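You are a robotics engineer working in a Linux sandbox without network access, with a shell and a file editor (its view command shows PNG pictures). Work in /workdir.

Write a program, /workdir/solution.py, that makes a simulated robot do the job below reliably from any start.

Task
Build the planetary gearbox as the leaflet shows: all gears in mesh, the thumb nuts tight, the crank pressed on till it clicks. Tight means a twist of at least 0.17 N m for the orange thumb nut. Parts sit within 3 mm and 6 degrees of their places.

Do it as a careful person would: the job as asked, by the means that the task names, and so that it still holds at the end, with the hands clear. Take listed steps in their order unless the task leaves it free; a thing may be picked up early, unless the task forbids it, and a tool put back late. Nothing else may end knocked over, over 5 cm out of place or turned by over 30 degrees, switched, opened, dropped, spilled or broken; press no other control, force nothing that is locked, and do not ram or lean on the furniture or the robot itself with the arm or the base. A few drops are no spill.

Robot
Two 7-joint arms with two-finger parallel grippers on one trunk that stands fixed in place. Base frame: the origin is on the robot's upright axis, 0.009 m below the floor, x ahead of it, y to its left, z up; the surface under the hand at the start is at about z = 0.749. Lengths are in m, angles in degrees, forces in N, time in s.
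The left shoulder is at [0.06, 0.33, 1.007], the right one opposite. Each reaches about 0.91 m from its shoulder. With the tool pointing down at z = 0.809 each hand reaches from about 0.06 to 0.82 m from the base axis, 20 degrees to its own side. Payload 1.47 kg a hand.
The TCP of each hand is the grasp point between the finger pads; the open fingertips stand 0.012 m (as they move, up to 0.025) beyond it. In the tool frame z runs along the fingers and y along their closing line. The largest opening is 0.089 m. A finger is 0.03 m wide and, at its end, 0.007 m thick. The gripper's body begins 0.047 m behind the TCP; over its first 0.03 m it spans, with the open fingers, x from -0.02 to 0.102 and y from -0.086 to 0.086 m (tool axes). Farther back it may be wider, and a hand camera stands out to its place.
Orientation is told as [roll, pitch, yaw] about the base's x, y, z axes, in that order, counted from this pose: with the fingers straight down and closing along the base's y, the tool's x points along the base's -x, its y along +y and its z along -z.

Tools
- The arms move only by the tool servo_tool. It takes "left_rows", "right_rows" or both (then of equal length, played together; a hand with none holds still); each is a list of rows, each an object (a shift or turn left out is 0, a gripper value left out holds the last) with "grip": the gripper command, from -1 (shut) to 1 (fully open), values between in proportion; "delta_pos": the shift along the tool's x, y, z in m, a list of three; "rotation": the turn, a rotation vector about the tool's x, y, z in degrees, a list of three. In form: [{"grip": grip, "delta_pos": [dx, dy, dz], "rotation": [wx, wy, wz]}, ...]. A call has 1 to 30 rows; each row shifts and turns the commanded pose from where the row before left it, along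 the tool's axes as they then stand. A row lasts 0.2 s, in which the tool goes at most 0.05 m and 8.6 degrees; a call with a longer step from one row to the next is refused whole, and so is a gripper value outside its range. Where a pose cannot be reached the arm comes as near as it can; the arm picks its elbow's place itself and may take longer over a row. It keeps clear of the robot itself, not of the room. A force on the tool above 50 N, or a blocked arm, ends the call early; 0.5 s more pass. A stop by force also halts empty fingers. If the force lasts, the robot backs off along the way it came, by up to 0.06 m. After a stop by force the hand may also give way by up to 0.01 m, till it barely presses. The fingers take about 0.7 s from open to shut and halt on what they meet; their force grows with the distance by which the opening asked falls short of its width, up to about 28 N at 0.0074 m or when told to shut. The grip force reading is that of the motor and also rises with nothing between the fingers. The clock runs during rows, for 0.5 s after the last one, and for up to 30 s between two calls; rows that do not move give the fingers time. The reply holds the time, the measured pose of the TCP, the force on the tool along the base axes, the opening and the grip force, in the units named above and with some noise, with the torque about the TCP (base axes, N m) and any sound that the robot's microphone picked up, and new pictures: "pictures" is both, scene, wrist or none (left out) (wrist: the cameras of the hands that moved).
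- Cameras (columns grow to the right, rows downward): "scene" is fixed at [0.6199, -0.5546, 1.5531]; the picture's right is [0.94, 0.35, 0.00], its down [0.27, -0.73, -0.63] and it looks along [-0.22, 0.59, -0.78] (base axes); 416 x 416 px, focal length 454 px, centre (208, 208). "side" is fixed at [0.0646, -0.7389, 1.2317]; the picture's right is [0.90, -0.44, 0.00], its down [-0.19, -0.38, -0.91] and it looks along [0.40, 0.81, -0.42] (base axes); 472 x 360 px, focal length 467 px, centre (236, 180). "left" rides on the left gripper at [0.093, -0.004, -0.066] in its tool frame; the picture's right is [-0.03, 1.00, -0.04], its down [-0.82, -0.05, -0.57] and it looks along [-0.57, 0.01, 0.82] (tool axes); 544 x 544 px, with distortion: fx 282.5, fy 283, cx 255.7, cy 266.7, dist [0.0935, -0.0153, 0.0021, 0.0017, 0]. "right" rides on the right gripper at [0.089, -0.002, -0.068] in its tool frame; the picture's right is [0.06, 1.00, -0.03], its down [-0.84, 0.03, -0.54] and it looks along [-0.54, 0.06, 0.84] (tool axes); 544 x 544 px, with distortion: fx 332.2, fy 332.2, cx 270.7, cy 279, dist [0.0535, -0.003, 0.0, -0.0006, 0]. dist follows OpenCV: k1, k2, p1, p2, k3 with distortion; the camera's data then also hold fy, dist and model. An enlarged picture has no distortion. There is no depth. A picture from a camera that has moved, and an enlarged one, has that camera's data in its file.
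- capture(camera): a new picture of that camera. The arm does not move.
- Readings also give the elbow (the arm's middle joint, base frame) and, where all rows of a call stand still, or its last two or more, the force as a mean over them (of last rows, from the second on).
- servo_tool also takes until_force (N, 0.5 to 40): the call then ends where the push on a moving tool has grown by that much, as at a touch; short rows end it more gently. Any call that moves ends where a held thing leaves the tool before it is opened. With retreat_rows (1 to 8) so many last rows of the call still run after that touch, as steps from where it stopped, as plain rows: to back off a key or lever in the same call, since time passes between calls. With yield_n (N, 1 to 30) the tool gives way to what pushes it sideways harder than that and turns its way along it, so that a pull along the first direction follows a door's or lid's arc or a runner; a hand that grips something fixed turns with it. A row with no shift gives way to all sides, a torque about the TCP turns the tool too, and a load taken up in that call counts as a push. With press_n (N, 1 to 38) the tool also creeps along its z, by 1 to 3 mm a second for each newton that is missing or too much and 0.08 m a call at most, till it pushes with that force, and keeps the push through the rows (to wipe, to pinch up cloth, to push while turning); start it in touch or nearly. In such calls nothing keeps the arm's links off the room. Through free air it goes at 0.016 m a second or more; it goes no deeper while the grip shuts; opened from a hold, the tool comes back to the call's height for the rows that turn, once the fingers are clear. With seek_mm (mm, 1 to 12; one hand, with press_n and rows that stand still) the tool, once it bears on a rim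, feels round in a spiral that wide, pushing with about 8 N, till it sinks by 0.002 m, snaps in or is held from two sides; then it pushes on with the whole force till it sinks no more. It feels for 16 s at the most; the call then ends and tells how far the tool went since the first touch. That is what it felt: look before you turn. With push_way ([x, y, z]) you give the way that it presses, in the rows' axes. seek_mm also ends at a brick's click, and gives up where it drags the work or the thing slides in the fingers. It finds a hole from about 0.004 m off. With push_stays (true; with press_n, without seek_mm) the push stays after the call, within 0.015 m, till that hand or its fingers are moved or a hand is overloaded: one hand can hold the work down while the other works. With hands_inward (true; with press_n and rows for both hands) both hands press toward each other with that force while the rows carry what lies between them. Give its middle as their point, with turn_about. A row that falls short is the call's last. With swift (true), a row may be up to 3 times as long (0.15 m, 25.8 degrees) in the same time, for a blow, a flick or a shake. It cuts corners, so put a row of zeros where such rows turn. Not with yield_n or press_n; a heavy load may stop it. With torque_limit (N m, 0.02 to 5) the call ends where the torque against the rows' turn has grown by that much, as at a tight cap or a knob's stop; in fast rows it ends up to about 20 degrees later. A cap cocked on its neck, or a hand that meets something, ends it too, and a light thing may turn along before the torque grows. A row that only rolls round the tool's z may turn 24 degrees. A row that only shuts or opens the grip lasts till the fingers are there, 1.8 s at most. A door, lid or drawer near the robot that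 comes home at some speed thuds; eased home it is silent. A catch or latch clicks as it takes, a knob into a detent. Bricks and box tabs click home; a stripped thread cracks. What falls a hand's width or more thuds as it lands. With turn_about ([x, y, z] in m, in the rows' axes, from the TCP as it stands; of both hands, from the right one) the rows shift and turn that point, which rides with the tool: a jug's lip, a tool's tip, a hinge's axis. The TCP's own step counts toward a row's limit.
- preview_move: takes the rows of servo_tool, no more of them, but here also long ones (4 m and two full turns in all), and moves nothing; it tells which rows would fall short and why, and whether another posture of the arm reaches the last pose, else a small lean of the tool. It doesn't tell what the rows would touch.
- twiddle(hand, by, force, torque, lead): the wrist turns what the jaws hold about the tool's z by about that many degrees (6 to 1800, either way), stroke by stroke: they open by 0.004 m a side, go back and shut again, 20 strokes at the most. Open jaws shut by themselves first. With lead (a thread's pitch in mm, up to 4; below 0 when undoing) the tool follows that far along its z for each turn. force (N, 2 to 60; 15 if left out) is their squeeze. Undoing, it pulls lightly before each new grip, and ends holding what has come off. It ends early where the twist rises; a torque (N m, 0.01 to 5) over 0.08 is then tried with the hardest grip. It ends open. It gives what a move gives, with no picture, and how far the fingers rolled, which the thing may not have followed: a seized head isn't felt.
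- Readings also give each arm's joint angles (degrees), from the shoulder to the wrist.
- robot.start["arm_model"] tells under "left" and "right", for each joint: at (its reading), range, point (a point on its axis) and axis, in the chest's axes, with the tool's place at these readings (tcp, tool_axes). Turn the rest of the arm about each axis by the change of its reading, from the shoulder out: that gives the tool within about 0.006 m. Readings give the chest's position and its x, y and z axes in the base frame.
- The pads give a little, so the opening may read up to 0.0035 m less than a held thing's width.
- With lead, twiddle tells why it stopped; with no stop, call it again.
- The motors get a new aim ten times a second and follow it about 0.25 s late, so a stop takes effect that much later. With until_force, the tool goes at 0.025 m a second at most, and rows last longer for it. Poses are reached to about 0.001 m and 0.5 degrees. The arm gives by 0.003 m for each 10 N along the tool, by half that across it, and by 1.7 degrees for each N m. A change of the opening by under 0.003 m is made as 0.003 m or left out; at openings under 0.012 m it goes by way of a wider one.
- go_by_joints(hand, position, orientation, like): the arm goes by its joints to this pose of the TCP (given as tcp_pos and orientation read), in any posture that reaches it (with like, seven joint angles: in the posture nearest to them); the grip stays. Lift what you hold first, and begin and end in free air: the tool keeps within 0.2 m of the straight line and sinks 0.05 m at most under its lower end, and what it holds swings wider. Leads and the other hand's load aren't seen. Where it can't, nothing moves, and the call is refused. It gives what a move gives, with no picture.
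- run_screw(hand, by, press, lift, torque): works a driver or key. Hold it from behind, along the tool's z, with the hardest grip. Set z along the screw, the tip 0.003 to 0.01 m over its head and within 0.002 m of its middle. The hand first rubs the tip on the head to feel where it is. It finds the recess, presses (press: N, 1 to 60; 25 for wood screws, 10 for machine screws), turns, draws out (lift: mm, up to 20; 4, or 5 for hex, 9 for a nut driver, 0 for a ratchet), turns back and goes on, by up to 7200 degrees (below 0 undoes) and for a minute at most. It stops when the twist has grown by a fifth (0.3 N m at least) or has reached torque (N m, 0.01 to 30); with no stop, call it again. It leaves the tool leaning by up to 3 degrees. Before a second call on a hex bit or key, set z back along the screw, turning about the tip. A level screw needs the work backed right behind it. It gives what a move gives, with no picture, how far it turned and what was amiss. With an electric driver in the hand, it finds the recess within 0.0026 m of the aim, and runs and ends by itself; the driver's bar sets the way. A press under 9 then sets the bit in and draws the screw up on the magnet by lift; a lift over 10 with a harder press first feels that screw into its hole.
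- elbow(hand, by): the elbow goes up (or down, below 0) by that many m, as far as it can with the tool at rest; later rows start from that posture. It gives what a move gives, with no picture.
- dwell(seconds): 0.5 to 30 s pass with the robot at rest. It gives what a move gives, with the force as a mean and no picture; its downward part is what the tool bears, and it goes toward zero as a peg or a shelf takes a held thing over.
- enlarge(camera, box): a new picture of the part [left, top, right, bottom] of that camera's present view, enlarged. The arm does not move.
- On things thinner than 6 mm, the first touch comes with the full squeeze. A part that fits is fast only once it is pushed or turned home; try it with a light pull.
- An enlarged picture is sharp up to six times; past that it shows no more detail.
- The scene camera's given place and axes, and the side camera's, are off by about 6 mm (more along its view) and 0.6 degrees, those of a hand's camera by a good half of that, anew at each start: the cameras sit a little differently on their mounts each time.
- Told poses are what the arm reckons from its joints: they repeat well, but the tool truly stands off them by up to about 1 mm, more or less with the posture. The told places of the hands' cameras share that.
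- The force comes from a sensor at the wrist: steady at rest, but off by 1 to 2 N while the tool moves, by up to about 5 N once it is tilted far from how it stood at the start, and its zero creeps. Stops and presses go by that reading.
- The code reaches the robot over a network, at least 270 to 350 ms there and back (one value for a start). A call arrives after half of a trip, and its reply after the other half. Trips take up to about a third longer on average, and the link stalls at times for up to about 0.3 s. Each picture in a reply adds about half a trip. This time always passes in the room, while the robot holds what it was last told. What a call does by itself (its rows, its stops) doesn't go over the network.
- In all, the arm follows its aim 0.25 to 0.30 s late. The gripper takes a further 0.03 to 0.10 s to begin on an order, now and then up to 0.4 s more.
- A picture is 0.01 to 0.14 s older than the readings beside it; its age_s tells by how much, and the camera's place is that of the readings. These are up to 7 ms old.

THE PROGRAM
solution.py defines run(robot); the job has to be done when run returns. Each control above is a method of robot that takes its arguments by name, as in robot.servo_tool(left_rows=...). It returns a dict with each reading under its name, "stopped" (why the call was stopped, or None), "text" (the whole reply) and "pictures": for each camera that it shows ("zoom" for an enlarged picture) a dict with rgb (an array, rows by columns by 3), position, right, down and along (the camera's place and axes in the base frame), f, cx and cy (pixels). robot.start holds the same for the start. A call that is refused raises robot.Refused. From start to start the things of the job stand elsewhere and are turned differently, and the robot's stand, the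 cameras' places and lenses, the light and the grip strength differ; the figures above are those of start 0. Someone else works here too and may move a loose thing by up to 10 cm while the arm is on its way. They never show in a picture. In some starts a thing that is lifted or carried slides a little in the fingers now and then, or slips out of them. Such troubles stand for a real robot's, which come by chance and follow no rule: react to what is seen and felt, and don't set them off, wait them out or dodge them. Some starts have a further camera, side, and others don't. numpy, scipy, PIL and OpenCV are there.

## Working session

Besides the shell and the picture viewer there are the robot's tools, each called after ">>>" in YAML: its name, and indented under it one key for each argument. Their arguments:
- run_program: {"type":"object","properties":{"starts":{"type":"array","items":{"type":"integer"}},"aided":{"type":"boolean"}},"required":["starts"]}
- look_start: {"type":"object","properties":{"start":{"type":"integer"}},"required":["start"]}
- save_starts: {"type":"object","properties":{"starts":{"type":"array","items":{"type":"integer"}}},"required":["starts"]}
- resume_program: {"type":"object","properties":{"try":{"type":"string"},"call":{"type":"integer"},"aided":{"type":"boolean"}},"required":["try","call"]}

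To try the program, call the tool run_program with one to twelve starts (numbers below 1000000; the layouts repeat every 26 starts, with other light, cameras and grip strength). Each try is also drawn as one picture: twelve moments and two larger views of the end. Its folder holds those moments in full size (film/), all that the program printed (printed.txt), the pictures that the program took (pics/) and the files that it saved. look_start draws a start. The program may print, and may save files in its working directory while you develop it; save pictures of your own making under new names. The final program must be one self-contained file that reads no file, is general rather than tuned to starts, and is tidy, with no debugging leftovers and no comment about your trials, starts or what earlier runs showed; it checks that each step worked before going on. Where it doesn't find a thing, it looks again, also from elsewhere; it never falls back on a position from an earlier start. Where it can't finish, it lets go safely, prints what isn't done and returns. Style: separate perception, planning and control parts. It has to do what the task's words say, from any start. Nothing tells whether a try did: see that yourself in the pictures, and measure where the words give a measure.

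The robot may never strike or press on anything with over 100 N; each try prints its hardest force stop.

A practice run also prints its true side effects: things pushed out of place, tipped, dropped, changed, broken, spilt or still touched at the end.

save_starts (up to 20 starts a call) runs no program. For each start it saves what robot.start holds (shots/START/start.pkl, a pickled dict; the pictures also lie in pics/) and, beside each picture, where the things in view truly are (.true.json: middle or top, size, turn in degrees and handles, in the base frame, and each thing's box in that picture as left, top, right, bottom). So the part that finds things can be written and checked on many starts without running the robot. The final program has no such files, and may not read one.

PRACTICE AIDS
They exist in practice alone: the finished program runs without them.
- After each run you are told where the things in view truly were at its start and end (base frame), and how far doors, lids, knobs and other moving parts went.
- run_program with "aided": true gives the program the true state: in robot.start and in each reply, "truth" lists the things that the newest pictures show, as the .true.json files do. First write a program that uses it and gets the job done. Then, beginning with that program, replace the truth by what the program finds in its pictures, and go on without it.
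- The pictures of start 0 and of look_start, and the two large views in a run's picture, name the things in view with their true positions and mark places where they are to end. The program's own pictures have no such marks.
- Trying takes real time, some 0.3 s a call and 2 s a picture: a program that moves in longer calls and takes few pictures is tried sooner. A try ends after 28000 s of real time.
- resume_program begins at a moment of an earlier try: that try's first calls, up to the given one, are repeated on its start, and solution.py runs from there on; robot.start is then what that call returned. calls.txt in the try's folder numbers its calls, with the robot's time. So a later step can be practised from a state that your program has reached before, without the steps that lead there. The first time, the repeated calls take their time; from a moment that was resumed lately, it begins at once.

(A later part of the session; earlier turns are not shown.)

```bash
cd /workdir && cat src/70_control.py src/75_scout.py
```

```text
# ----------------------------------------------------------------------------------------------------------------
# Control: one arm with its gripper and camera
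# ----------------------------------------------------------------------------------------------------------------

TOUCH, CREEP = 2.2, 1.2 * MM  # the force that counts as a touch, and the row's length while feeling for it


class Setback(Exception):
    """A step didn't go as planned; it may be tried anew."""


# held is the part's pose in the tool frame, refuge a pose on the bench in which it can be set down.
Load = namedtuple('Load', 'part held width refuge')


def camera_pose(picture):
    pose = shift(picture['position'])
    axes = np.transpose([picture[axis] for axis in ('right', 'down', 'along')])
    pose[:3, :3] = Rotation.from_matrix(axes).as_matrix()
    return pose


def grip_row(gap):
    return {'grip': float(min(2 * gap / FULL_GAP - 1, 1))}


class Arm:
    """aim is the commanded pose, from which each row starts, and pose the measured one."""

    def __init__(self, robot, side):
        self.robot, self.side = robot, side
        start = robot.start
        self.reach = Reach(start['chest position'] + np.array(start['arm_model'][side]['point'][0]))
        self.outward = np.sign(self.reach.shoulder[1])
        self.pose = self.force = self.twist = self.gap = self.clicked = None
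        self.read(start)
        self.aim = self.pose
        self.lens = start['pictures'][side]
        self.mount = inverse(self.pose) @ camera_pose(self.lens)
        self.mount_error = np.eye(4)
        self.table = None
        self.load = None

    @property
    def height(self):
        return self.pose[2, 3]

    @property
    def holding(self):
        return self.load is not None and self.gap > self.load.width - 4 * MM

    def read(self, reply):
        orientation = Rotation.from_euler('xyz', reply[f'{self.side}_orientation'], degrees=True)
        self.pose = shift(reply[f'{self.side}_tcp_pos']) @ turn(*orientation.as_rotvec(degrees=True)) @ FINGERS_DOWN
        self.force, self.twist = np.array(reply[f'{self.side}_wrist_force']), reply[f'{self.side}_wrist_torque'][2]
        self.gap = reply[f'{self.side}_finger_gap']
        self.clicked = any(sound in reply['text'] for sound in ('snap', 'click'))
        return reply

    def send(self, rows, **options):
        return self.read(self.robot.servo_tool(**{f'{self.side}_rows': rows}, **options))

    def follow(self, poses, gap=None, **options):
        """Sets the fingers if asked, and goes through the poses, one to a row. Tells whether it got to the last."""
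        for first in range(0, len(poses), 29):
            stretch = [self.aim] + poses[first:first + 29]
            steps = [inverse(before) @ after for before, after in itertools.pairwise(stretch)]
            rows = [{'delta_pos': place_of(step).round(6).tolist(), 'rotation': turn_of(step).round(4).tolist()}
                    for step in steps]
            reply = self.send(rows if gap is None else [grip_row(gap), *rows], **options)
            if reply['stopped'] or 'out of reach' in reply['text']:
                self.aim = self.pose
                return False
            lag = inverse(stretch[-1]) @ self.pose
            self.aim = stretch[-1] @ shift(0.15 * place_of(lag)) @ turn(*0.15 * turn_of(lag))
        return True

    def move(self, *goals, step=ROW_SHIFT, **options):
        legs = itertools.pairwise([self.aim, *goals])
        return self.follow([pose for leg in legs for pose in self.reach.line(*leg, step)], **options)

    def roll(self, start, angle, **options):
        """Goes to a pose close by and rolls round the tool's axis from there."""
        angles = np.linspace(0, angle, int(np.ceil(abs(angle) / 23)) + 1)
        return self.follow([start @ turn(z=stage) for stage in angles], **options)

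    def lower(self, goal, force=TOUCH, step=CREEP):
        """Goes down to a pose, or till something pushes back. Tells whether it got there."""
        arrived = self.move(goal, step=step, until_force=force)
        if not arrived:
            self.aim = raised(goal, self.height - goal[2, 3])
        return arrived

    def sink(self, goal, beyond=2.5 * MM):
        """Eases down to a pose and a little beyond, giving way to a push from the side, till it gets no further.
        Tells how far above the pose it ends."""
        below = raised(goal, -beyond)
        for _ in range(15):
            before = self.height
            if self.lower(below) or not goal[2, 3] + 1 * MM < self.height < before - 0.3 * MM:
                break
            below = shift(0.15 * MM * self.force * [1, 1, 0]) @ below
        return self.height - goal[2, 3]

    def press(self, height, force):
        """Pushes straight down till something clicks, the tool comes to a stop near this height or the force is
        reached. Under load the arm would swing away from its shoulder, so each step also aims against that."""
        spot, inward = place_of(self.pose), -toward(self.reach.bearing(place_of(self.pose)))
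        sliding_force, sunk = 0.0, 0.0
        for _ in range(40):
            home = self.height < height + 1.2 * MM and self.force[2] > sliding_force + 5
            if home or self.clicked or self.force[2] > force:
                return
            step, before = min(4 * MM, (force + 3 - self.force[2]) * 0.4 * MM), self.height
            aside = 0.4 * max(step - sunk - 1 * MM, 0) * inward
            aside += 0.15 * MM * self.force + 0.5 * (spot - place_of(self.pose))
            move = np.r_[aside[:2], -step]
            stopped = self.send([{'delta_pos': (move @ self.aim[:3, :3]).tolist()}])['stopped']
            self.aim = self.pose if stopped else shift(move) @ self.aim
            sunk = before - self.height
            if sunk > 1.5 * MM:
                sliding_force = self.force[2]

    def back_off(self, goal):
        """Leaves a contact for a pose close by. The robot halts a move as the contact ends, so it is asked again."""
        return any(self.move(goal, step=8 * MM) for _ in range(3))

    def open_to(self, gap):
        if abs(gap - self.gap) > 2 * MM or self.load:
            self.send([grip_row(gap)])
        self.load = None

    def shut(self):
        self.send([grip_row(0)])

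    def boxes(self):
        """The hand and what it holds as boxes in the tool frame."""
        boxes = hand_boxes(round(self.gap, 3))
        if self.load:
            corners = apply(self.load.held, self.load.part.shape.corners)
            boxes = np.concatenate([boxes, [[corners.min(axis=0), corners.max(axis=0)]]])
        return boxes

    def look(self, point=None, radius=None):
        """A view of all that the camera sees, or of a ball about a point."""
        size = np.array(self.lens['rgb'].shape[1::-1])
        centre, half = size / 2, size.min() / 2
        if point is not None:
            local = apply(inverse(self.pose @ self.mount @ self.mount_error), point)
            slope = local[:2] / max(local[2], 0.02)
            bulge = np.polyval([self.lens['dist'][1], self.lens['dist'][0], 1], min(slope @ slope, 1))
            half = np.clip(self.lens['f'] * bulge * radius / max(local[2], 0.02), half / 6, half)
            centre = np.clip([self.lens['cx'], self.lens['cy']] + self.lens['f'] * bulge * slope, half, size - half)
        box = np.clip(np.r_[centre - half, centre + half], 0, np.r_[size, size])
        picture = self.robot.enlarge(camera=self.side, box=box.tolist())['pictures']['zoom']
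        told = camera_pose(picture)
        self.pose = told @ inverse(self.mount)
        return View(picture['rgb'], told @ self.mount_error, picture['f'], (picture['cx'], picture['cy']),
                    Part(hand_shape(round(self.gap / MM)), self.pose))


# ----------------------------------------------------------------------------------------------------------------
# Control: the two arms, of which one works while the other waits at its side
# ----------------------------------------------------------------------------------------------------------------

ALOFT = 1.12


class Crew:
    def __init__(self, robot):
        self.bench = Bench()
        self.arms = [Arm(robot, side) for side in ('left', 'right')]
        self.planner = Planner(self.bench, [arm.reach for arm in self.arms])
        self.arm = None

    def park(self, arm):
        self.go_aloft(arm, hand_pose([0.3, 0.5 * arm.outward, ALOFT], 150 * arm.outward))

    def go_aloft(self, arm, pose):
        """Takes an arm to a pose above everything, drawing it in as it rises."""
        for _ in range(3):
            out = toward(arm.reach.bearing(place_of(arm.aim)))
            stages = [shift(-max(0.0, arm.reach.distance(place_of(arm.aim)) - farthest) * out)
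                      @ raised(arm.aim, max(0.0, height - arm.aim[2, 3]))
                      for height, farthest in ((ALOFT - 0.24, 1.0), (ALOFT, 0.6))]
            if arm.move(*stages, pose):
                return
        raise Setback('an arm stopped on its way up')

    def call(self, reach):
        """Makes the arm with this reach the working one."""
        arm = next(arm for arm in self.arms if arm.reach is reach)
        if self.arm not in (None, arm):
            self.park(self.arm)
        if arm.table is not None:
            self.bench.set_table(arm.table)
        self.arm = arm
        return arm

    def fail(self, pose, reason):
        self.planner.failures.append((self.arm.reach, pose))
        raise Setback(reason)

    def go(self, pose):
        arm = self.arm
        if not arm.move(*self.planner.route(arm.reach, arm.aim, pose, arm.boxes(), arm.load and arm.load.part)):
            self.fail(pose, 'the arm stopped on its way')

    def go_to_look(self, point, radius, like):
        """Takes the camera to where it sees a ball well, the hand turned much like a given pose, and looks."""
        arm = self.arm
        poses = self.planner.viewpoints(arm.reach, arm.mount, point, radius, like, arm.boxes(),
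                                        arm.load and arm.load.part)
        pose = next(poses, None)
        if pose is None:
            self.fail(like, 'there is no place to look from')
        self.go(pose)
        return arm.look(point, radius)


# ----------------------------------------------------------------------------------------------------------------
# The job: finding things
# ----------------------------------------------------------------------------------------------------------------

SURE, LIKELY = 0.55, 0.45  # the scores from which a fit is believed: of a new part, and of one that is expected


class Scout(Crew):
    def stations(self):
        return [(arm, hand_pose([x, y * arm.outward, ALOFT], 180, lean)) for arm in self.arms
                for x, y, lean in ((0.4, 0.13, 20), (0.62, 0.13, 35), (0.62, 0.4, 35), (0.4, 0.4, 20))]

    def scan(self, view, wanted, tumbled):
        """Looks closely at each wanted patch that may be a missing part. Gives the parts found with their views."""
        bench, found = self.bench, []
        plan = PlanView(view, bench.table)
        for tint in (PLAIN, TEAL, YELLOW, RED, WHITE):
            if not any(shape.tint == tint for shape in bench.missing()):
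                continue
            for patch in sorted(plan.patches(tint, bench.parts), key=lambda patch: -patch.radius):
                shapes = [shape for shape in bench.missing() if could_be(patch, shape)]
                if shapes and wanted(patch):
                    close = self.arm.look(patch.middle, 1.25 * patch.radius + 0.025)
                    shape, fit = identify(close, patch, shapes, bench.table, tumbled, bench.near(patch.middle, 0.1))
                    if fit.score > SURE and bench.add(Part(shape, fit.pose)):
                        found.append((self.arm, bench.parts[-1], close))
        return found

    def survey_from(self, pose, eyes):
        """Scans the part of the bench that is nearer to this station than to the others. Gives a view, the points
        that two views side by side have shown, and the parts found."""
        arm, bench, views = self.arm, self.bench, []
        for side in (-0.025, 0.025):
            self.go_aloft(arm, shift(side * (pose @ arm.mount)[:3, 0]) @ pose)
            views.append(arm.look())
        points, eye = stereo_points(*views), place_of(pose @ arm.mount)
        if bench.table is None:
            bench.table = commonest_height(points) - 5 * MM

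        def is_near_and_low(patch):
            heights = points[length((points - patch.middle)[:, :2]) < patch.radius + 0.01, 2] - bench.table
            return (length(eye - patch.middle) < length(eyes - patch.middle).min() + 0.03
                    and len(heights) > 5 and np.median(heights) < 0.04)

        return views[0], points, self.scan(views[1], is_near_and_low, False)

    def survey(self):
        """Finds the kit and the clutter, and how the cameras sit on the hands."""
        bench, stations, clouds, found = self.bench, self.stations(), [], []
        eyes = np.array([place_of(pose @ arm.mount) for arm, pose in stations])
        for arm in self.arms:
            self.park(arm)
        for arm, pose in stations:
            self.call(arm.reach)
            view, points, parts = self.survey_from(pose, eyes)
            clouds.append((arm, view, points))
            found += parts
        found += self.search_all_over(tumbled=False)
        if not bench.all(BASE):
            raise Setback('the base is nowhere to be seen')
        for arm in sorted(self.arms, key=lambda arm: arm is not self.arm):
            self.calibrate(self.call(arm.reach))
        self.call(self.arm.reach)
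        for arm, part, view in found:
            view.camera = view.camera @ arm.mount_error
            guess = raised(part.pose, bench.table - part.cloud[:, 2].min())
            fit = locate(view, part.shape, [guess], 15 * MM, resting(0.5 * MM, 0 if part.upright else 5))
            part.pose = fit.pose if fit.score > SURE else guess
        bench.take_stock(np.vstack([apply(view.camera @ arm.mount_error @ inverse(view.camera), points)
                                    for arm, view, points in clouds]))

    def calibrate(self, arm):
        """Finds how the camera sits on the hand, and the bench's height, by looking at a bearing from all sides."""
        base = self.bench.base
        for mark in sorted(self.bench.all(BEARING), key=lambda part: abs(arm.reach.distance(part.middle) - 0.45)
                           + length(part.middle - base.middle) / 2):
            views, points = [], []
            for tool in self.planner.round_trip(arm.reach, arm.mount, mark.middle, arm.boxes()):
                self.go(tool)
                view = arm.look(mark.middle, 0.03)
                fit = locate(view, BEARING, [mark.pose], 16 * MM, resting(0.02))
                if fit.score > SURE:
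                    views.append(view)
                    points.append(place_of(fit.pose))
            if len(views) >= 6:
                arm.mount_error, place, scatter = calibrate(views, points)
                if scatter < 3:
                    arm.table = place[2]
                    return
        raise Setback('a camera could not be calibrated')

    def search_all_over(self, tumbled):
        """Looks for the missing parts from one station after the other. Gives those found with their views."""
        bench, found = self.bench, []
        for arm, pose in sorted(self.stations(), key=lambda station: station[0] is not self.arm):
            if bench.missing():
                self.go_aloft(self.call(arm.reach), pose)
                found += self.scan(arm.look(), lambda patch: bench.may_hold(patch.middle), tumbled)
        return found

    def search(self):
        """Looks for the parts that were lost sight of: from three sides round where they were, then all over."""
        bench = self.bench
        for spot, yaw in itertools.product(bench.last_seen, (0, 100, -100)):
            if bench.missing():
                arm = self.call(min(self.planner.reaches, key=lambda reach: reach.distance(spot)
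                                    - 0.1 * (reach is self.arm.reach)))
                view = self.go_to_look(spot, 0.13, hand_pose(0, arm.reach.bearing(spot) + 180 + yaw))
                self.scan(view if yaw == 0 else arm.look(), lambda patch: bench.may_hold(patch.middle), True)
        bench.last_seen = []
        self.search_all_over(tumbled=True)

    def neighbours(self, part, *left_out):
        """What may hide a part: the things round it and what the hand holds."""
        load = self.arm.load
        held = [Part(load.part.shape, self.arm.pose @ load.held)] if load else []
        return held + [other for other in self.bench.near(part.middle, 0.1, part)
                       if other not in (load and load.part, *left_out)]

    def refit(self, view, part, radius, turns=False):
        """Moves a part to where a view shows it, if that is near where it was. Tells whether it is."""
        guesses = all_turns(part.shape, part.pose) if turns else [part.pose]
        fit = locate(view, part.shape, guesses, radius, resting(0.1 * MM, 0 if part.upright else 3),
                     self.neighbours(part))
        if fit.score > LIKELY:
            moved = self.bench.base if part is self.bench.landmark else part
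            self.bench.put(moved, nearest_alike(part.shape, fit.pose, part.pose) @ inverse(part.pose) @ moved.pose)
        return fit.score > LIKELY

    def find_part(self, part, like):
        """Measures a loose part from close by."""
        view = self.go_to_look(part.middle, part.shape.radius + 12 * MM, like)
        if not (self.refit(view, part, 8 * MM, part.shape.period == 30) or self.refit(view, part, 15 * MM, True)):
            self.bench.lose(part, part.middle)
            raise Setback(f'the {part.shape.name} is not where it was')

    def find_gearbox(self):
        """Measures how the gearbox stands, from where the hand is or else from further off. Gives the view."""
        bench = self.bench
        view = self.arm.look(bench.base.middle, 0.105)
        if self.refit(view, bench.landmark, 15 * MM, True):
            return view
        for yaw in (0, 90, -90):
            view = self.go_to_look(bench.base.middle, 0.16, turn(z=yaw) @ self.arm.aim)
            if self.refit(view, bench.landmark, 0.11, True):
                view = self.go_to_look(bench.base.middle, 0.105, self.arm.aim)
                if self.refit(view, bench.landmark, 15 * MM, True):
                    return view
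        raise Setback('the gearbox is not where it was')

    def find_gears(self):
        """Measures how the gearbox stands and how its open gears are turned."""
        bench, view = self.bench, self.find_gearbox()
        if not bench.fitted(SUN):
            for part in bench.fitted(CARRIER) + bench.fitted(PLANET):
                self.refit(view, part, 2.5 * MM, True)

    def find_pin(self, seat):
        """Measures the pin of a seat from close by, where it can be seen."""
        guide = seat.guide
        view = self.arm.look(seat.at_height(seat.entry - 5 * MM), 0.022)
        fit = locate(view, guide.shape, [guide.pose], 2.5 * MM, np.array([1 * MM, 1 * MM, 0, 0, 0, 0]),
                     self.neighbours(guide, seat.host))
        if fit.score > SURE:
            self.bench.put(seat.host, shift(place_of(fit.pose) - place_of(guide.pose)) @ seat.host.pose)

    def find_load(self):
        """Measures how the part sits in the fingers."""
        arm = self.arm
        shape, axes, expected = arm.load.part.shape, arm.pose[:3, :3], arm.pose @ arm.load.held
        if not arm.holding:
            raise Setback(f'the {shape.name} has left the fingers')
        view = arm.look(apply(expected, shape.middle), shape.radius + 10 * MM)
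        others = self.bench.near(place_of(expected), 0.2, arm.load.part)
        fit = refine([view], shape, expected, np.array([0.6 * MM, 0.6 * MM, 0.3 * MM, 0.5, 0.5, 4]),
                     axes=axes, others=others)
        if fit.score < 0.7:
            pivot = shift(apply(arm.pose, (fingertip(arm.gap) - 4 * MM) * UP))
            guesses = [raised(pivot @ turn(*angle * axes[:, 1]) @ inverse(pivot) @ expected, -drop * MM)
                       for angle, drop in itertools.product((-14, -7, 0, 7, 14), (0, 3))]
            slid = max((refine([view], shape, rough.pose, np.array([4 * MM, 1 * MM, 4 * MM, 1, 10, 6]), axes=axes,
                               others=others) for rough in search(view, shape, guesses, 8 * MM, others)[:3]),
                       key=lambda fit: fit.score)
            fit = slid if slid.score > fit.score + 0.1 else fit
        if fit.score < LIKELY:
            raise Setback(f'the {shape.name} sits badly in the fingers')
        arm.load = arm.load._replace(held=inverse(arm.pose) @ fit.pose)

    def inspect(self, part):
        """Measures the place, height and tilt of a part that was just let go, from two sides at least."""
        arm, radius = self.arm, part.shape.radius + 10 * MM
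        views = [arm.look(part.middle, radius)]
        for yaw in (0, 60, -120):
            views.append(self.go_to_look(part.middle, radius, turn(z=yaw) @ arm.aim))
            others = self.neighbours(part)
            guesses = all_turns(part.shape, part.pose) if part.shape.period == 30 or yaw else [part.pose]
            guess = search(views[-1], part.shape, guesses, (10 if yaw else 3) * MM, others)[0].pose
            fit = refine(views[-2:], part.shape, guess, resting(0.01, 5), others=others, radius=2.5 * MM)
            if fit.score > LIKELY:
                part.pose = nearest_alike(part.shape, fit.pose, part.pose)
                return
        self.bench.lose(part, part.middle)
        raise Setback(f'the {part.shape.name} is not where it was put')
```

```bash
cd /workdir && cat src/80_job.py dev/hook.py dev/mk.py dev/D dev/L dev/show.py dev/tools.py
```

```text
# ----------------------------------------------------------------------------------------------------------------
# The job: building
# ----------------------------------------------------------------------------------------------------------------

ATTEMPTS = 9
PRESS_FORCE = 40
PRESS_GAP = {BEARING: 14.5 * MM, CRANK: 0.0}  # the fingertips straddle a bearing's pin
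THREAD_PITCH = 1 * MM
SNUG, TIGHT, TIGHT_ENOUGH = 0.06, 0.24, 0.2  # twists in N m; the job asks for 0.17


class Builder(Scout):
    def pick(self, part, transfer, refuge):
        arm = self.call(transfer.reach)
        self.find_part(part, part.pose @ transfer.grasp.tool)
        arm.open_to(transfer.opening)
        tool = part.pose @ transfer.grasp.tool
        self.go(raised(tool, part.cloud[:, 2].max() - tool[2, 3] + 0.04))
        if not arm.lower(tool, 4, step=5 * MM) and arm.height > tool[2, 3] + 1.5 * MM:
            self.fail(tool, 'the fingers met something')
        arm.shut()
        if abs(arm.gap - transfer.grasp.width) > 2.5 * MM:
            arm.open_to(transfer.opening)
            self.fail(tool, f'the {part.shape.name} is not between the fingers as planned')
        held = shift(place_of(inverse(arm.pose) @ tool) * [1, 0, 1]) @ inverse(transfer.grasp.tool)
        arm.load = Load(part, held, arm.gap, refuge)

    def let_go(self, spare=LETTING_GO):
        arm = self.arm
        self.bench.put(arm.load.part, arm.pose @ arm.load.held)
        arm.open_to(arm.load.width + spare)

    def set_down(self):
        """Puts what the hand holds on the bench. A part that is set down askew settles on its foot."""
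        arm = self.arm
        part, held, _, goal = arm.load
        tool = goal @ inverse(held)
        self.go(raised(tool, 0.03))
        arm.lower(raised(tool, -0.5 * MM), 3, step=2.5 * MM)
        if not arm.holding:
            raise Setback(f'the {part.shape.name} has left the fingers')
        settles = 5 < tilt_of(goal) < 45
        self.let_go(2.5 * LETTING_GO if settles else LETTING_GO)
        if tilt_of(goal) < 45:
            part.pose = level([*place_of(part.pose)[:2], self.bench.table], yaw_of(part.pose))
        if settles:
            arm.back_off(arm.aim @ shift(-0.03 * UP))

    def shift_part(self, part, transfer):
        if transfer is None:
            raise Setback(f'the {part.shape.name} can not be got at')
        self.pick(part, transfer, transfer.goal)
        self.set_down()

    def free_hand(self):
        """After a setback: sets down what the hand still holds, and looks for whatever has gone missing."""
        arm = self.arm
        if arm.holding:
            self.set_down()
        elif arm.load:
            self.bench.lose(arm.load.part, place_of(arm.pose @ arm.load.held))
            arm.load = None
        if self.bench.last_seen:
            self.search()

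    def draw_base_near(self):
        """Moves the base a little if the arms can't work over all its studs."""
        for _ in range(ATTEMPTS):
            goal, blocking = self.planner.nearer_base()
            if not blocking:
                break
            self.shift_part(blocking[0], self.planner.relay(blocking[0], place_of(goal)))
        if goal is not None:
            self.shift_part(self.bench.base, self.planner.fitting(self.bench.base, [goal]))

    def fetch(self, seat):
        """Picks up a part for a seat, after standing it upright or bringing it nearer where that is needed."""
        bench, planner = self.bench, self.planner
        if not bench.loose(seat.shape):
            self.search()
        for _ in range(5):
            parts = sorted(bench.loose(seat.shape), key=lambda part: length(part.middle - seat.point))
            astray = [part for part in parts if bench.is_on_base(part)]
            plans = [] if astray else [(part, planner.fitting(part, seat.goals())) for part in parts]
            plans = [(part, transfer) for part, transfer in plans if transfer]
            if plans:
                part, transfer = min(plans, key=lambda plan: plan[1].cost - 0.3 * (plan[1].reach is self.arm.reach))
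                self.pick(part, transfer, part.pose)
                return part, transfer
            moves = ((part, planner.handier(part, seat.point)) for part in astray or parts)
            move = next((move for move in moves if move[1]), None)
            if move is None:
                break
            self.shift_part(*move)
        raise Setback(f'no {seat.shape.name} can be got at')

    def insert(self, seat, yaw):
        """Takes the held part over its seat, and eases it down till it is home or has to be pressed or screwed."""
        arm = self.arm
        self.go(level(seat.at_height(seat.hover), yaw) @ inverse(arm.load.held))
        self.find_load()
        self.find_gears()
        hover = level(seat.at_height(seat.hover), seat.yaw_near(yaw)) @ inverse(arm.load.held)
        if length(place_of(hover) - place_of(arm.aim)) > 8 * MM:
            self.go(hover)
            self.find_load()
        if seat.shape.footprint < 0.06:
            self.find_pin(seat)
        start = seat.entry + 4 * MM
        for nudge in seat.nudges():
            if tilt_of(arm.load.held) < 174:
                break
            first, *lead, last = (pose @ nudge @ inverse(arm.load.held)
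                                  for pose in seat.way_in(seat.yaw_near(yaw), start))
            arm.move(raised(first, max(0.0, arm.height - first[2, 3] - 5 * MM)), first, step=5 * MM, until_force=5)
            if all(arm.lower(pose) for pose in lead):
                arm.sink(last)
            height = seat.release + arm.height - last[2, 3]
            if arm.holding and seat.release - 2.8 * MM < height < seat.catch + 1.5 * MM:
                self.let_go()
                return
            if not seat.catch < height < seat.entry + 4 * MM:
                break
            start = height + 2.5 * MM
            arm.move(raised(arm.aim, 2.5 * MM))
            self.find_load()
        arm.back_off(raised(arm.aim, max(0.0, hover[2, 3] - arm.height)))
        self.fail(raised(hover, seat.release - seat.hover), f'the {seat.shape.name} does not go in')

    def press_home(self, part, seat, tool):
        """Presses a part down its pin with the fingertips; in the grip it would slip and cock."""
        arm, gap = self.arm, PRESS_GAP[part.shape]
        reach_down = part.shape.height + fingertip(gap)
        over = placed(tool, place_of(part.pose) + (reach_down + 4 * MM) * UP)
        home = seat.point[2] + reach_down
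        arm.back_off(over)
        arm.open_to(gap)
        if not arm.lower(raised(over, home - over[2, 3] - 2 * MM), step=1.5 * MM):
            arm.press(home - 5 * MM * (part.shape is CRANK), PRESS_FORCE)
        clicked = arm.clicked
        part.pose = level(place_of(arm.pose) - reach_down * UP, yaw_of(part.pose))
        arm.back_off(raised(over, arm.height + 12 * MM - over[2, 3]))
        return clicked or part.shape is not CRANK

    def run_down(self, nut, seat, tool):
        """Turns a nut stroke by stroke till it is snug, and leaves the open fingers round it."""
        arm, gap = self.arm, (HOLDS[NUT][0].width + 9) * MM
        back, onward = self.planner.swing_room(arm.reach, tool, gap, nut)
        stroke, way, angle = max(onward - back, NUT.period), nut.pose[2, 3] - seat.point[2], 0
        arm.lower(tool, 4, step=5 * MM)
        for turned_by in range(0, 10 * 360, stroke):
            start = raised(tool, -min(THREAD_PITCH * turned_by / 360, way))
            arm.roll(start @ turn(z=angle), back - angle, gap=gap)
            free = arm.roll(raised(start, -1.2 * THREAD_PITCH) @ turn(z=back), stroke, gap=0.0, torque_limit=SNUG)
            angle = back + (yaw_of(start @ turn(z=back)) - yaw_of(arm.pose) + 15) % 360 - 15
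            if not free:
                arm.roll(arm.aim, -NUT.period * min(3, round((angle - back) / NUT.period)), gap=gap)
                return True
        arm.open_to(gap)
        return False

    def tighten(self):
        """Turns a snug nut on in small steps and tells whether it got tight. Where the whole gearbox begins to turn
        along, the hand bears down on it."""
        arm = self.arm
        gap, slack, twists = arm.gap, arm.twist, []
        arm.shut()
        while len(twists) < 15 and max(twists, default=0) < TIGHT:
            arm.follow([raised(arm.aim, -3 * MM * (len(twists) == 10)) @ turn(z=4)] * 4)
            twists.append(arm.twist - slack)
        arm.open_to(gap)
        return max(twists) >= TIGHT_ENOUGH

    def fasten(self, part, seat, tool):
        """Presses or screws home a part that sits on its pin. Tells whether it was felt or heard to get there."""
        if part.shape is not NUT:
            return self.press_home(part, seat, tool)
        held = inverse(tool) @ part.pose
        tight = self.run_down(part, seat, tool) and self.tighten()
        part.pose = self.arm.pose @ held
        return tight

    def place(self, seat):
        """One attempt to fill a seat, or to finish what an earlier attempt has left."""
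        part = seat.perched() if seat.transfer else None
        resumed = part is not None
        if not resumed:
            part, seat.transfer = self.fetch(seat)
            self.insert(seat, yaw_of(seat.transfer.goal))
        fast = seat.catch == seat.height
        if not fast:
            yaw = yaw_of(nearest_alike(part.shape, part.pose, seat.transfer.goal))
            tool = level(place_of(part.pose), yaw) @ seat.transfer.grasp.tool
            if resumed:
                self.call(seat.transfer.reach).open_to(seat.transfer.grasp.width + LETTING_GO)
                self.go(raised(tool, 0.03))
            fast = self.fasten(part, seat, tool)
        self.inspect(part)
        if part.shape is NUT:
            self.find_gearbox()
        miss = place_of(part.pose) - seat.point
        if not fast or length(miss[:2]) > 5 * MM or abs(miss[2]) > 1.5 * MM or tilt_of(part.pose) > 4:
            raise Setback(f'the {part.shape.name} is not home')
        self.bench.settle(part, seat)

    def persist(self, step):
        """Does a step, and after each setback frees the hand and does it anew."""
        for attempts_left in reversed(range(ATTEMPTS)):
            try:
                self.free_hand()
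                return step()
            except Setback:
                if not attempts_left:
                    raise

    def build_in(self, seat):
        self.persist(lambda: self.place(seat))

    def withdraw(self):
        """Sets down what the hand holds and takes it clear of the bench."""
        if self.arm.holding:
            self.persist(self.free_hand)
        self.park(self.arm)


def run(robot):
    builder = Builder(robot)
    try:
        builder.survey()
        builder.persist(builder.draw_base_near)
        for seat in leaflet(builder.bench):
            builder.build_in(seat)
        print('The gearbox is built.')
    except (Setback, robot.Refused) as reason:
        print(f'Stopped, because {reason}. Not built in: {builder.bench.left_over()}.')
    try:
        builder.withdraw()
    except (Setback, robot.Refused) as reason:
        print(f'The hand may not be clear, because {reason}.')


# ======== development hook ========
import pickle, time, os, sys, traceback, builtins, base64, zlib
np.set_printoptions(precision=1, suppress=True, linewidth=220)
_log = open('log.txt', 'w'); _S = dict(calls=0, clock=0, views=0, job=None, t0=time.time(), seat=0)
def log(*a): builtins.print('%d/%.0f' % (_S['calls'], _S['clock']), *a, file=_log, flush=True)
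def P_(p): return '(%.1f %.1f %.1f y%.1f t%.1f)' % (*(place_of(p)[:2] * 1e3), (p[2, 3] - (_S['job'].bench.table or 0)) * 1e3, yaw_of(p), min(tilt_of(p), 180 - tilt_of(p)))
def wrap_robot(robot):
    for name in ('servo_tool', 'enlarge', 'capture', 'twiddle', 'dwell', 'preview_move', 'go_by_joints', 'elbow'):
        def make(name, f):
            def g(**k):
                r = f(**k); _S['calls'] += 1; _S['clock'] = r.get('clock', _S['clock'])
                if name == 'enlarge': _S['pic'] = r['pictures']['zoom']; _S['truth'] = r.get('truth'); return r
                side = k.get('hand') or ('left' if 'left_rows' in k else 'right')
                extra = [l for l in r['text'].split('\n') if l and not l.startswith(('left_', 'right_', 'chest', 'clock')) and 'joints allow' not in l]
                extra = [l.replace('the force on the tool changed by as much as was asked; the commanded pose now lies on the row\'s line, as far along as the tool got', 'TOUCH') for l in extra]
                if side + '_tcp_pos' in r:
                    log('    ', name[:5], side[0], len(k.get(side + '_rows', [])), {a: b for a, b in k.items() if 'rows' not in a and a != 'hand'} or '',
                        (np.array(r[side + '_tcp_pos']) - [0, 0, _S['job'].bench.table or 0]) * 1e3, np.array(r[side + '_orientation']), 'F', np.array(r[side + '_wrist_force']), 'T%.2f' % r[side + '_wrist_torque'][2], 'gap%.1f' % (r[side + '_finger_gap'] * 1e3), *extra)
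                return r
            return g
        setattr(robot, name, make(name, getattr(robot, name)))
def traced(owner, name, show=None, before=None):
    f = getattr(owner, name) if owner else globals()[name]
    def g(*a, **k):
        if before: before(*a, **k)
        r = f(*a, **k)
        if show: show(r, *a, **k)
        return r
    if owner: setattr(owner, name, g)
    else: globals()[name] = g
_fits = open('fits.pkl', 'wb')
def _looked(v, arm, *a, **k):
    _S['views'] += 1; v.id = _S['calls']
    pickle.dump(('view', v.id, dict(jpg=cv2.imencode('.jpg', _S['pic']['rgb'][..., ::-1], [1, 95, cv2.IMWRITE_JPEG_SAMPLING_FACTOR, 0x111111])[1], camera=v.camera, focal=v.focal, centre=v.centre + .5, tool=arm.pose, gap=arm.gap, side=arm.side, truth=_S['truth'], table=_S['job'].bench.table)), _fits); _fits.flush()
def _refined(r, views, shape, pose, spread, prior=None, axes=None, others=(), radius=None):
    if sys._getframe(2).f_code.co_name in ('<genexpr>', 'locate') and _S.get('in_locate'): return
    _note(r, views, shape, pose, others)
def _note(r, views, shape, pose, others):
    log('  fit', [v.id for v in views], shape.name, P_(r.pose), 'd', (place_of(r.pose) - place_of(pose)) * 1e3, 'dy%.1f' % wrap(yaw_of(r.pose) - yaw_of(pose), shape.period or 1e-3), 's%.2f' % r.score)
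    pickle.dump(('fit', [v.id for v in views], dict(shape=shape.name, pose=r.pose, guess=pose, score=r.score, cameras=[v.camera for v in views], others=[(o.shape.name, o.pose) for o in others])), _fits); _fits.flush()
def _located(r, view, shape, guesses, radius, spread, others=()):
    _S['in_locate'] = False; _note(r, [view], shape, guesses[0], others)
traced(Arm, 'look', _looked); traced(None, 'refine', _refined); traced(None, 'locate', _located, lambda *a, **k: _S.update(in_locate=True))
traced(None, 'calibrate', lambda r, v, p: log('CAL', len(v), place_of(r[0]) * 1e3, np.round(turn_of(r[0]), 2).tolist(), np.round(r[1] * 1e3, 2).tolist(), 'scatter %.2f' % r[2]))
def _desc(x):
    if isinstance(x, Part): return x.shape.name + P_(x.pose)
    if isinstance(x, Seat): return 'seat:' + x.shape.name + str((x.point - [0, 0, x.bench.table]) * 1e3)
    if isinstance(x, Transfer): return 'T(%s c%.1f open%.0f goal%s)' % ('L' if x.reach.shoulder[1] > 0 else 'R', x.cost, x.opening * 1e3, P_(x.goal))
    if isinstance(x, np.ndarray) and x.shape == (4, 4): return P_(x)
    return x.name if isinstance(x, Shape) else '%.4f' % x if isinstance(x, float) else getattr(x, 'side', '') if '<' in str(x) else str(x)[:40]
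for _c in Builder.__mro__[:-1]:
    for _n, _f in list(vars(_c).items()):
        if callable(_f) and _n not in ('__init__', 'go', 'go_aloft', 'refit', 'stations', 'call', 'go_to_look', 'fail', 'neighbours', 'sight', 'persist', 'free_hand', 'find_gears', 'build_in', 'scan', 'fasten'):
            traced(_c, _n, None, lambda self, *a, _n=_n, **k: log(_n.upper(), *map(_desc, a)))
traced(Bench, 'settle', None, lambda b, p, s: log('SEATED', p.shape.name, (place_of(p.pose) - s.point) * 1e3, 't%.1f' % tilt_of(p.pose)))
traced(Arm, 'sink', lambda r, *a, **k: log('SUNK %.1f' % (r * 1e3)))
Setback.__init__ = lambda self, *a: (log('SETBACK', *a), Exception.__init__(self, *a))[1]
def _dump(job):
    b = job.bench
    return dict(table=b.table, clutter=b.clutter.astype(np.float16), extent=b.extent, parts=[(p.shape.name, p.pose, b.parts.index(p.host) if p.host else None) for p in b.parts],
                arms=[(a.mount, a.mount_error, a.table, a.aim, a.load and (b.parts.index(a.load.part), a.load.held, a.load.width)) for a in job.arms], arm=job.arms.index(job.arm), seat=_S['seat'], start=_S['start'])
def checkpoint(job, *a):
    job.arm.robot.dwell(seconds=0.5)
    pickle.dump(('state', _S['calls'], _dump(job)), _fits); _fits.flush(); log('CHECKPOINT', _S['calls'], 'seat', _S['seat'], 'wall %.0f' % (time.time() - _S['t0']))
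def _restore(job, d):
    b = job.bench; by = {s.name: s for s in KIT}
    b.table, b.clutter, b.extent = d['table'], d['clutter'].astype(float), d['extent']; b.parts = [Part(by[n], p) for n, p, h in d['parts']]
    for p, (n, _, h) in zip(b.parts, d['parts']): p.host = None if h is None else b.parts[h]
    for a, v in zip(job.arms, d['arms']):
        a.mount, a.mount_error, a.table, a.aim, l = v; a.load = l and Load(b.parts[l[0]], *l[1:])
    job.arm = job.arms[d['arm']]
_init = Builder.__init__
def _init2(self, robot): _S['job'] = self; _init(self, robot)
Builder.__init__ = _init2
_build = Builder.build_in
def _build2(self, seat):
    if not (STATE and _S['seat'] < _S['state']['seat']):
        checkpoint(self)
        if _S['seat'] >= STOP: raise SystemExit
        (globals().get('experiment') or _build)(self, seat)
    _S['seat'] += 1
Builder.build_in = _build2
_run = run
def run(robot):
    wrap_robot(robot)
    if STATE:
        d = _S['state'] = pickle.loads(zlib.decompress(base64.b64decode(STATE))); _S['calls'] = d['calls']
        pics = {k: dict(p, rgb=np.zeros((544, 544, 3), np.uint8)) for k, p in d['start']['pictures'].items()}
        robot.start = {**d['start'], **robot.start, 'pictures': pics}
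        Builder.survey = lambda self: _restore(self, d); Builder.draw_base_near = lambda self: None
    _S['start'] = dict(robot.start, pictures={k: dict(p, rgb=None) for k, p in robot.start['pictures'].items()}, truth=None, text='')
    try: _run(robot)
    except SystemExit: pass
    except Exception: log(traceback.format_exc()); builtins.print('CRASH', traceback.format_exc()[-300:])
    log('END wall %.0f' % (time.time() - _S['t0']))
"""mk.py [final] [stop=N] [from=runs/X:CALL] [exp=file]"""
import sys,glob,pickle,base64,zlib
o=dict(a.split('=') if '=' in a else (a,1) for a in sys.argv[1:])
s=''.join(open(f).read() for f in sorted(glob.glob('/workdir/src/*.py')))
if 'final' not in o:
    st=None
    if 'from' in o:
        d,c=o['from'].split(':'); f=open('/workdir/runs/'+d+'/fits.pkl','rb')
        while True:
            k,i,v=pickle.load(f)
            if k=='state' and i==int(c): st=base64.b64encode(zlib.compress(pickle.dumps(dict(v,calls=i)))).decode(); break
    s+='\nSTOP = %s\nSTATE = %r\n'%(o.get('stop',99),st)+open('/workdir/dev/hook.py').read()
    if 'exp' in o: s+=open('/workdir/dev/xlib.py').read()+open(o['exp']).read()
compile(s,'solution.py','exec'); open('/workdir/solution.py','w').write(s)
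#!/usr/bin/env python3
"""D RUN : digest"""
import sys,glob,re
for d in sorted(glob.glob('/workdir/runs/%s*'%sys.argv[1]),key=lambda d:int(d.split('start')[1])):
    try: L=open(d+'/log.txt').read().split('\n')
    except Exception: print(d,'no log'); continue
    out=[]; n=0
    for l in L:
        c=l.split('/')[0]
        if ' SEATED' in l: n+=1
        if 'SETBACK' in l: out.append('%s[%d]:%s'%(c,n,l.split('SETBACK ')[1].replace('the ','')))
        if 'Traceback' in l: out.append('CRASH '+' '.join(x.strip() for x in L[-7:-2])[:300])
    end=[l for l in L if 'END' in l]
    print(d.split('_')[-1],'seated',n,end[-1].replace(' END','') if end else '', 'relays',sum('SHIFT_PART' in l for l in L),'|','; '.join(out)[:int(sys.argv[2]) if len(sys.argv)>2 else 700])
#!/bin/bash
# L run from to [pattern]   (run: 027_start3 or 027_3)
d=${1/_start/_}; d=${d/_/_start}; [[ $d == *start* ]] || d="$d*"
awk -F/ -v a=${2:-0} -v b=${3:-99999} '($1+0>=a && $1+0<=b)' /workdir/runs/$d/log.txt | grep -E "${4:-.}" | grep -v "dwell" | sed -E 's#^([0-9]+)/[0-9]+ #\1 #; s/ +/ /g; s/\[ /[/g; s/ \]/]/g; s/servo //; s/stopped in row ([0-9]+) \([a-z]+ hand\)/@\1/; s/; the commanded pose is now the measured one//; s/\{.until_force.: ([0-9.]+)\}/uf\1/; s/ T-?0\.0[0-4]//; s/ gap/ g/; s/fit \[[0-9]+\]/fit/' | cut -c1-${W:-170}
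"""show.py RUN id id ... : overlays of the best fit per shape"""
exec(open('/workdir/dev/tools.py').read())
BY={s.name:s for s in KIT}
def load_run(run):
    f=open(glob.glob('/workdir/runs/%s/fits.pkl'%run)[0],'rb'); V,F,S={},[],{}
    while True:
        try: k,i,v=pickle.load(f)
        except Exception: return V,F,S
        if k=='view': V[i]=v
        elif k=='fit': F.append((i,v))
        else: S[i]=v
def mkview(v,cam=None): return View(cv2.imdecode(v['jpg'],1)[...,::-1],v['camera'] if cam is None else cam,v['focal'],v['centre'],Part(hand_shape(round(v['gap']*1e3)),v['tool']))
def oth(f): return [Part(BY[n],p) for n,p in f['others']]
def picture(V,F,i,tag=''):
    fs=[(f,f['cameras'][ids.index(i)]) for ids,f in F if i in ids]
    fs=[x for x in fs if x[0]['score']>.45] or sorted(fs,key=lambda x:x[0]['score'])[-1:]
    v=mkview(V[i]); im=cv2.imdecode(V[i]['jpg'],1)
    for f,c in fs:
        v.camera=c
        for u in v.project(outline(v,BY[f['shape']],f['pose'],oth(f),1.5).points): cv2.circle(im,tuple(np.round(u*8).astype(int)),5,(255,0,255),-1,cv2.LINE_AA,3)
    return cv2.putText(im,tag+'%d '%i+' '.join('%s%.0f'%(f['shape'][:3],f['score']*100) for f,c in fs),(4,20),0,.7,(0,255,255),2,cv2.LINE_AA)
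if __name__=='__main__':
    ims=[]
    for a in sys.argv[1:]:
        if 'start' in a: V,F,S=load_run(a); continue
        lo,hi=(a.split('-')*2)[:2]; ims+=[picture(V,F,i) for i in V if int(lo)<=i<=int(hi)]
    c=min(len(ims),3 if len(ims)<=6 else 4 if len(ims)<=12 else 6); mont(ims,c,min(544,1560//c))
import glob,pickle,time,sys,os
exec(''.join(open(f).read() for f in sorted(glob.glob('/workdir/src/*.py'))))
np.set_printoptions(precision=2,suppress=True,linewidth=200)
def draw(view,fits,text='',others=()):
    im=np.clip(view.rgb,0,255).astype(np.uint8)[...,::-1].copy()
    for shape,pose in fits:
        o=outline(view,shape,pose,others)
        for u in view.project(o.points): cv2.circle(im,tuple(np.round(u*8).astype(int)),6,(255,0,255),-1,cv2.LINE_AA,3)
    cv2.putText(im,text,(4,18),0,0.6,(0,255,255),1,cv2.LINE_AA); return im
def mont(ims,cols,size,out='/workdir/v/a.png'):
    ims=[cv2.resize(i,(size,size),interpolation=cv2.INTER_AREA) for i in ims]
    while len(ims)%cols: ims.append(ims[0]*0)
    cv2.imwrite(out,np.vstack([np.hstack(ims[i:i+cols]) for i in range(0,len(ims),cols)]))
RS=[Reach(np.array([.06,.33*s,1.007])) for s in (1,-1)]
def bench_from(d):
    by={s.name:s for s in KIT}; b=Bench(); b.table,b.clutter,b.extent=d['table'],d['clutter'].astype(float),d['extent']; b.parts=[Part(by[n],p) for n,p,h in d['parts']]
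    for p,(n,_,h) in zip(b.parts,d['parts']): p.host=None if h is None else b.parts[h]
    return b
```

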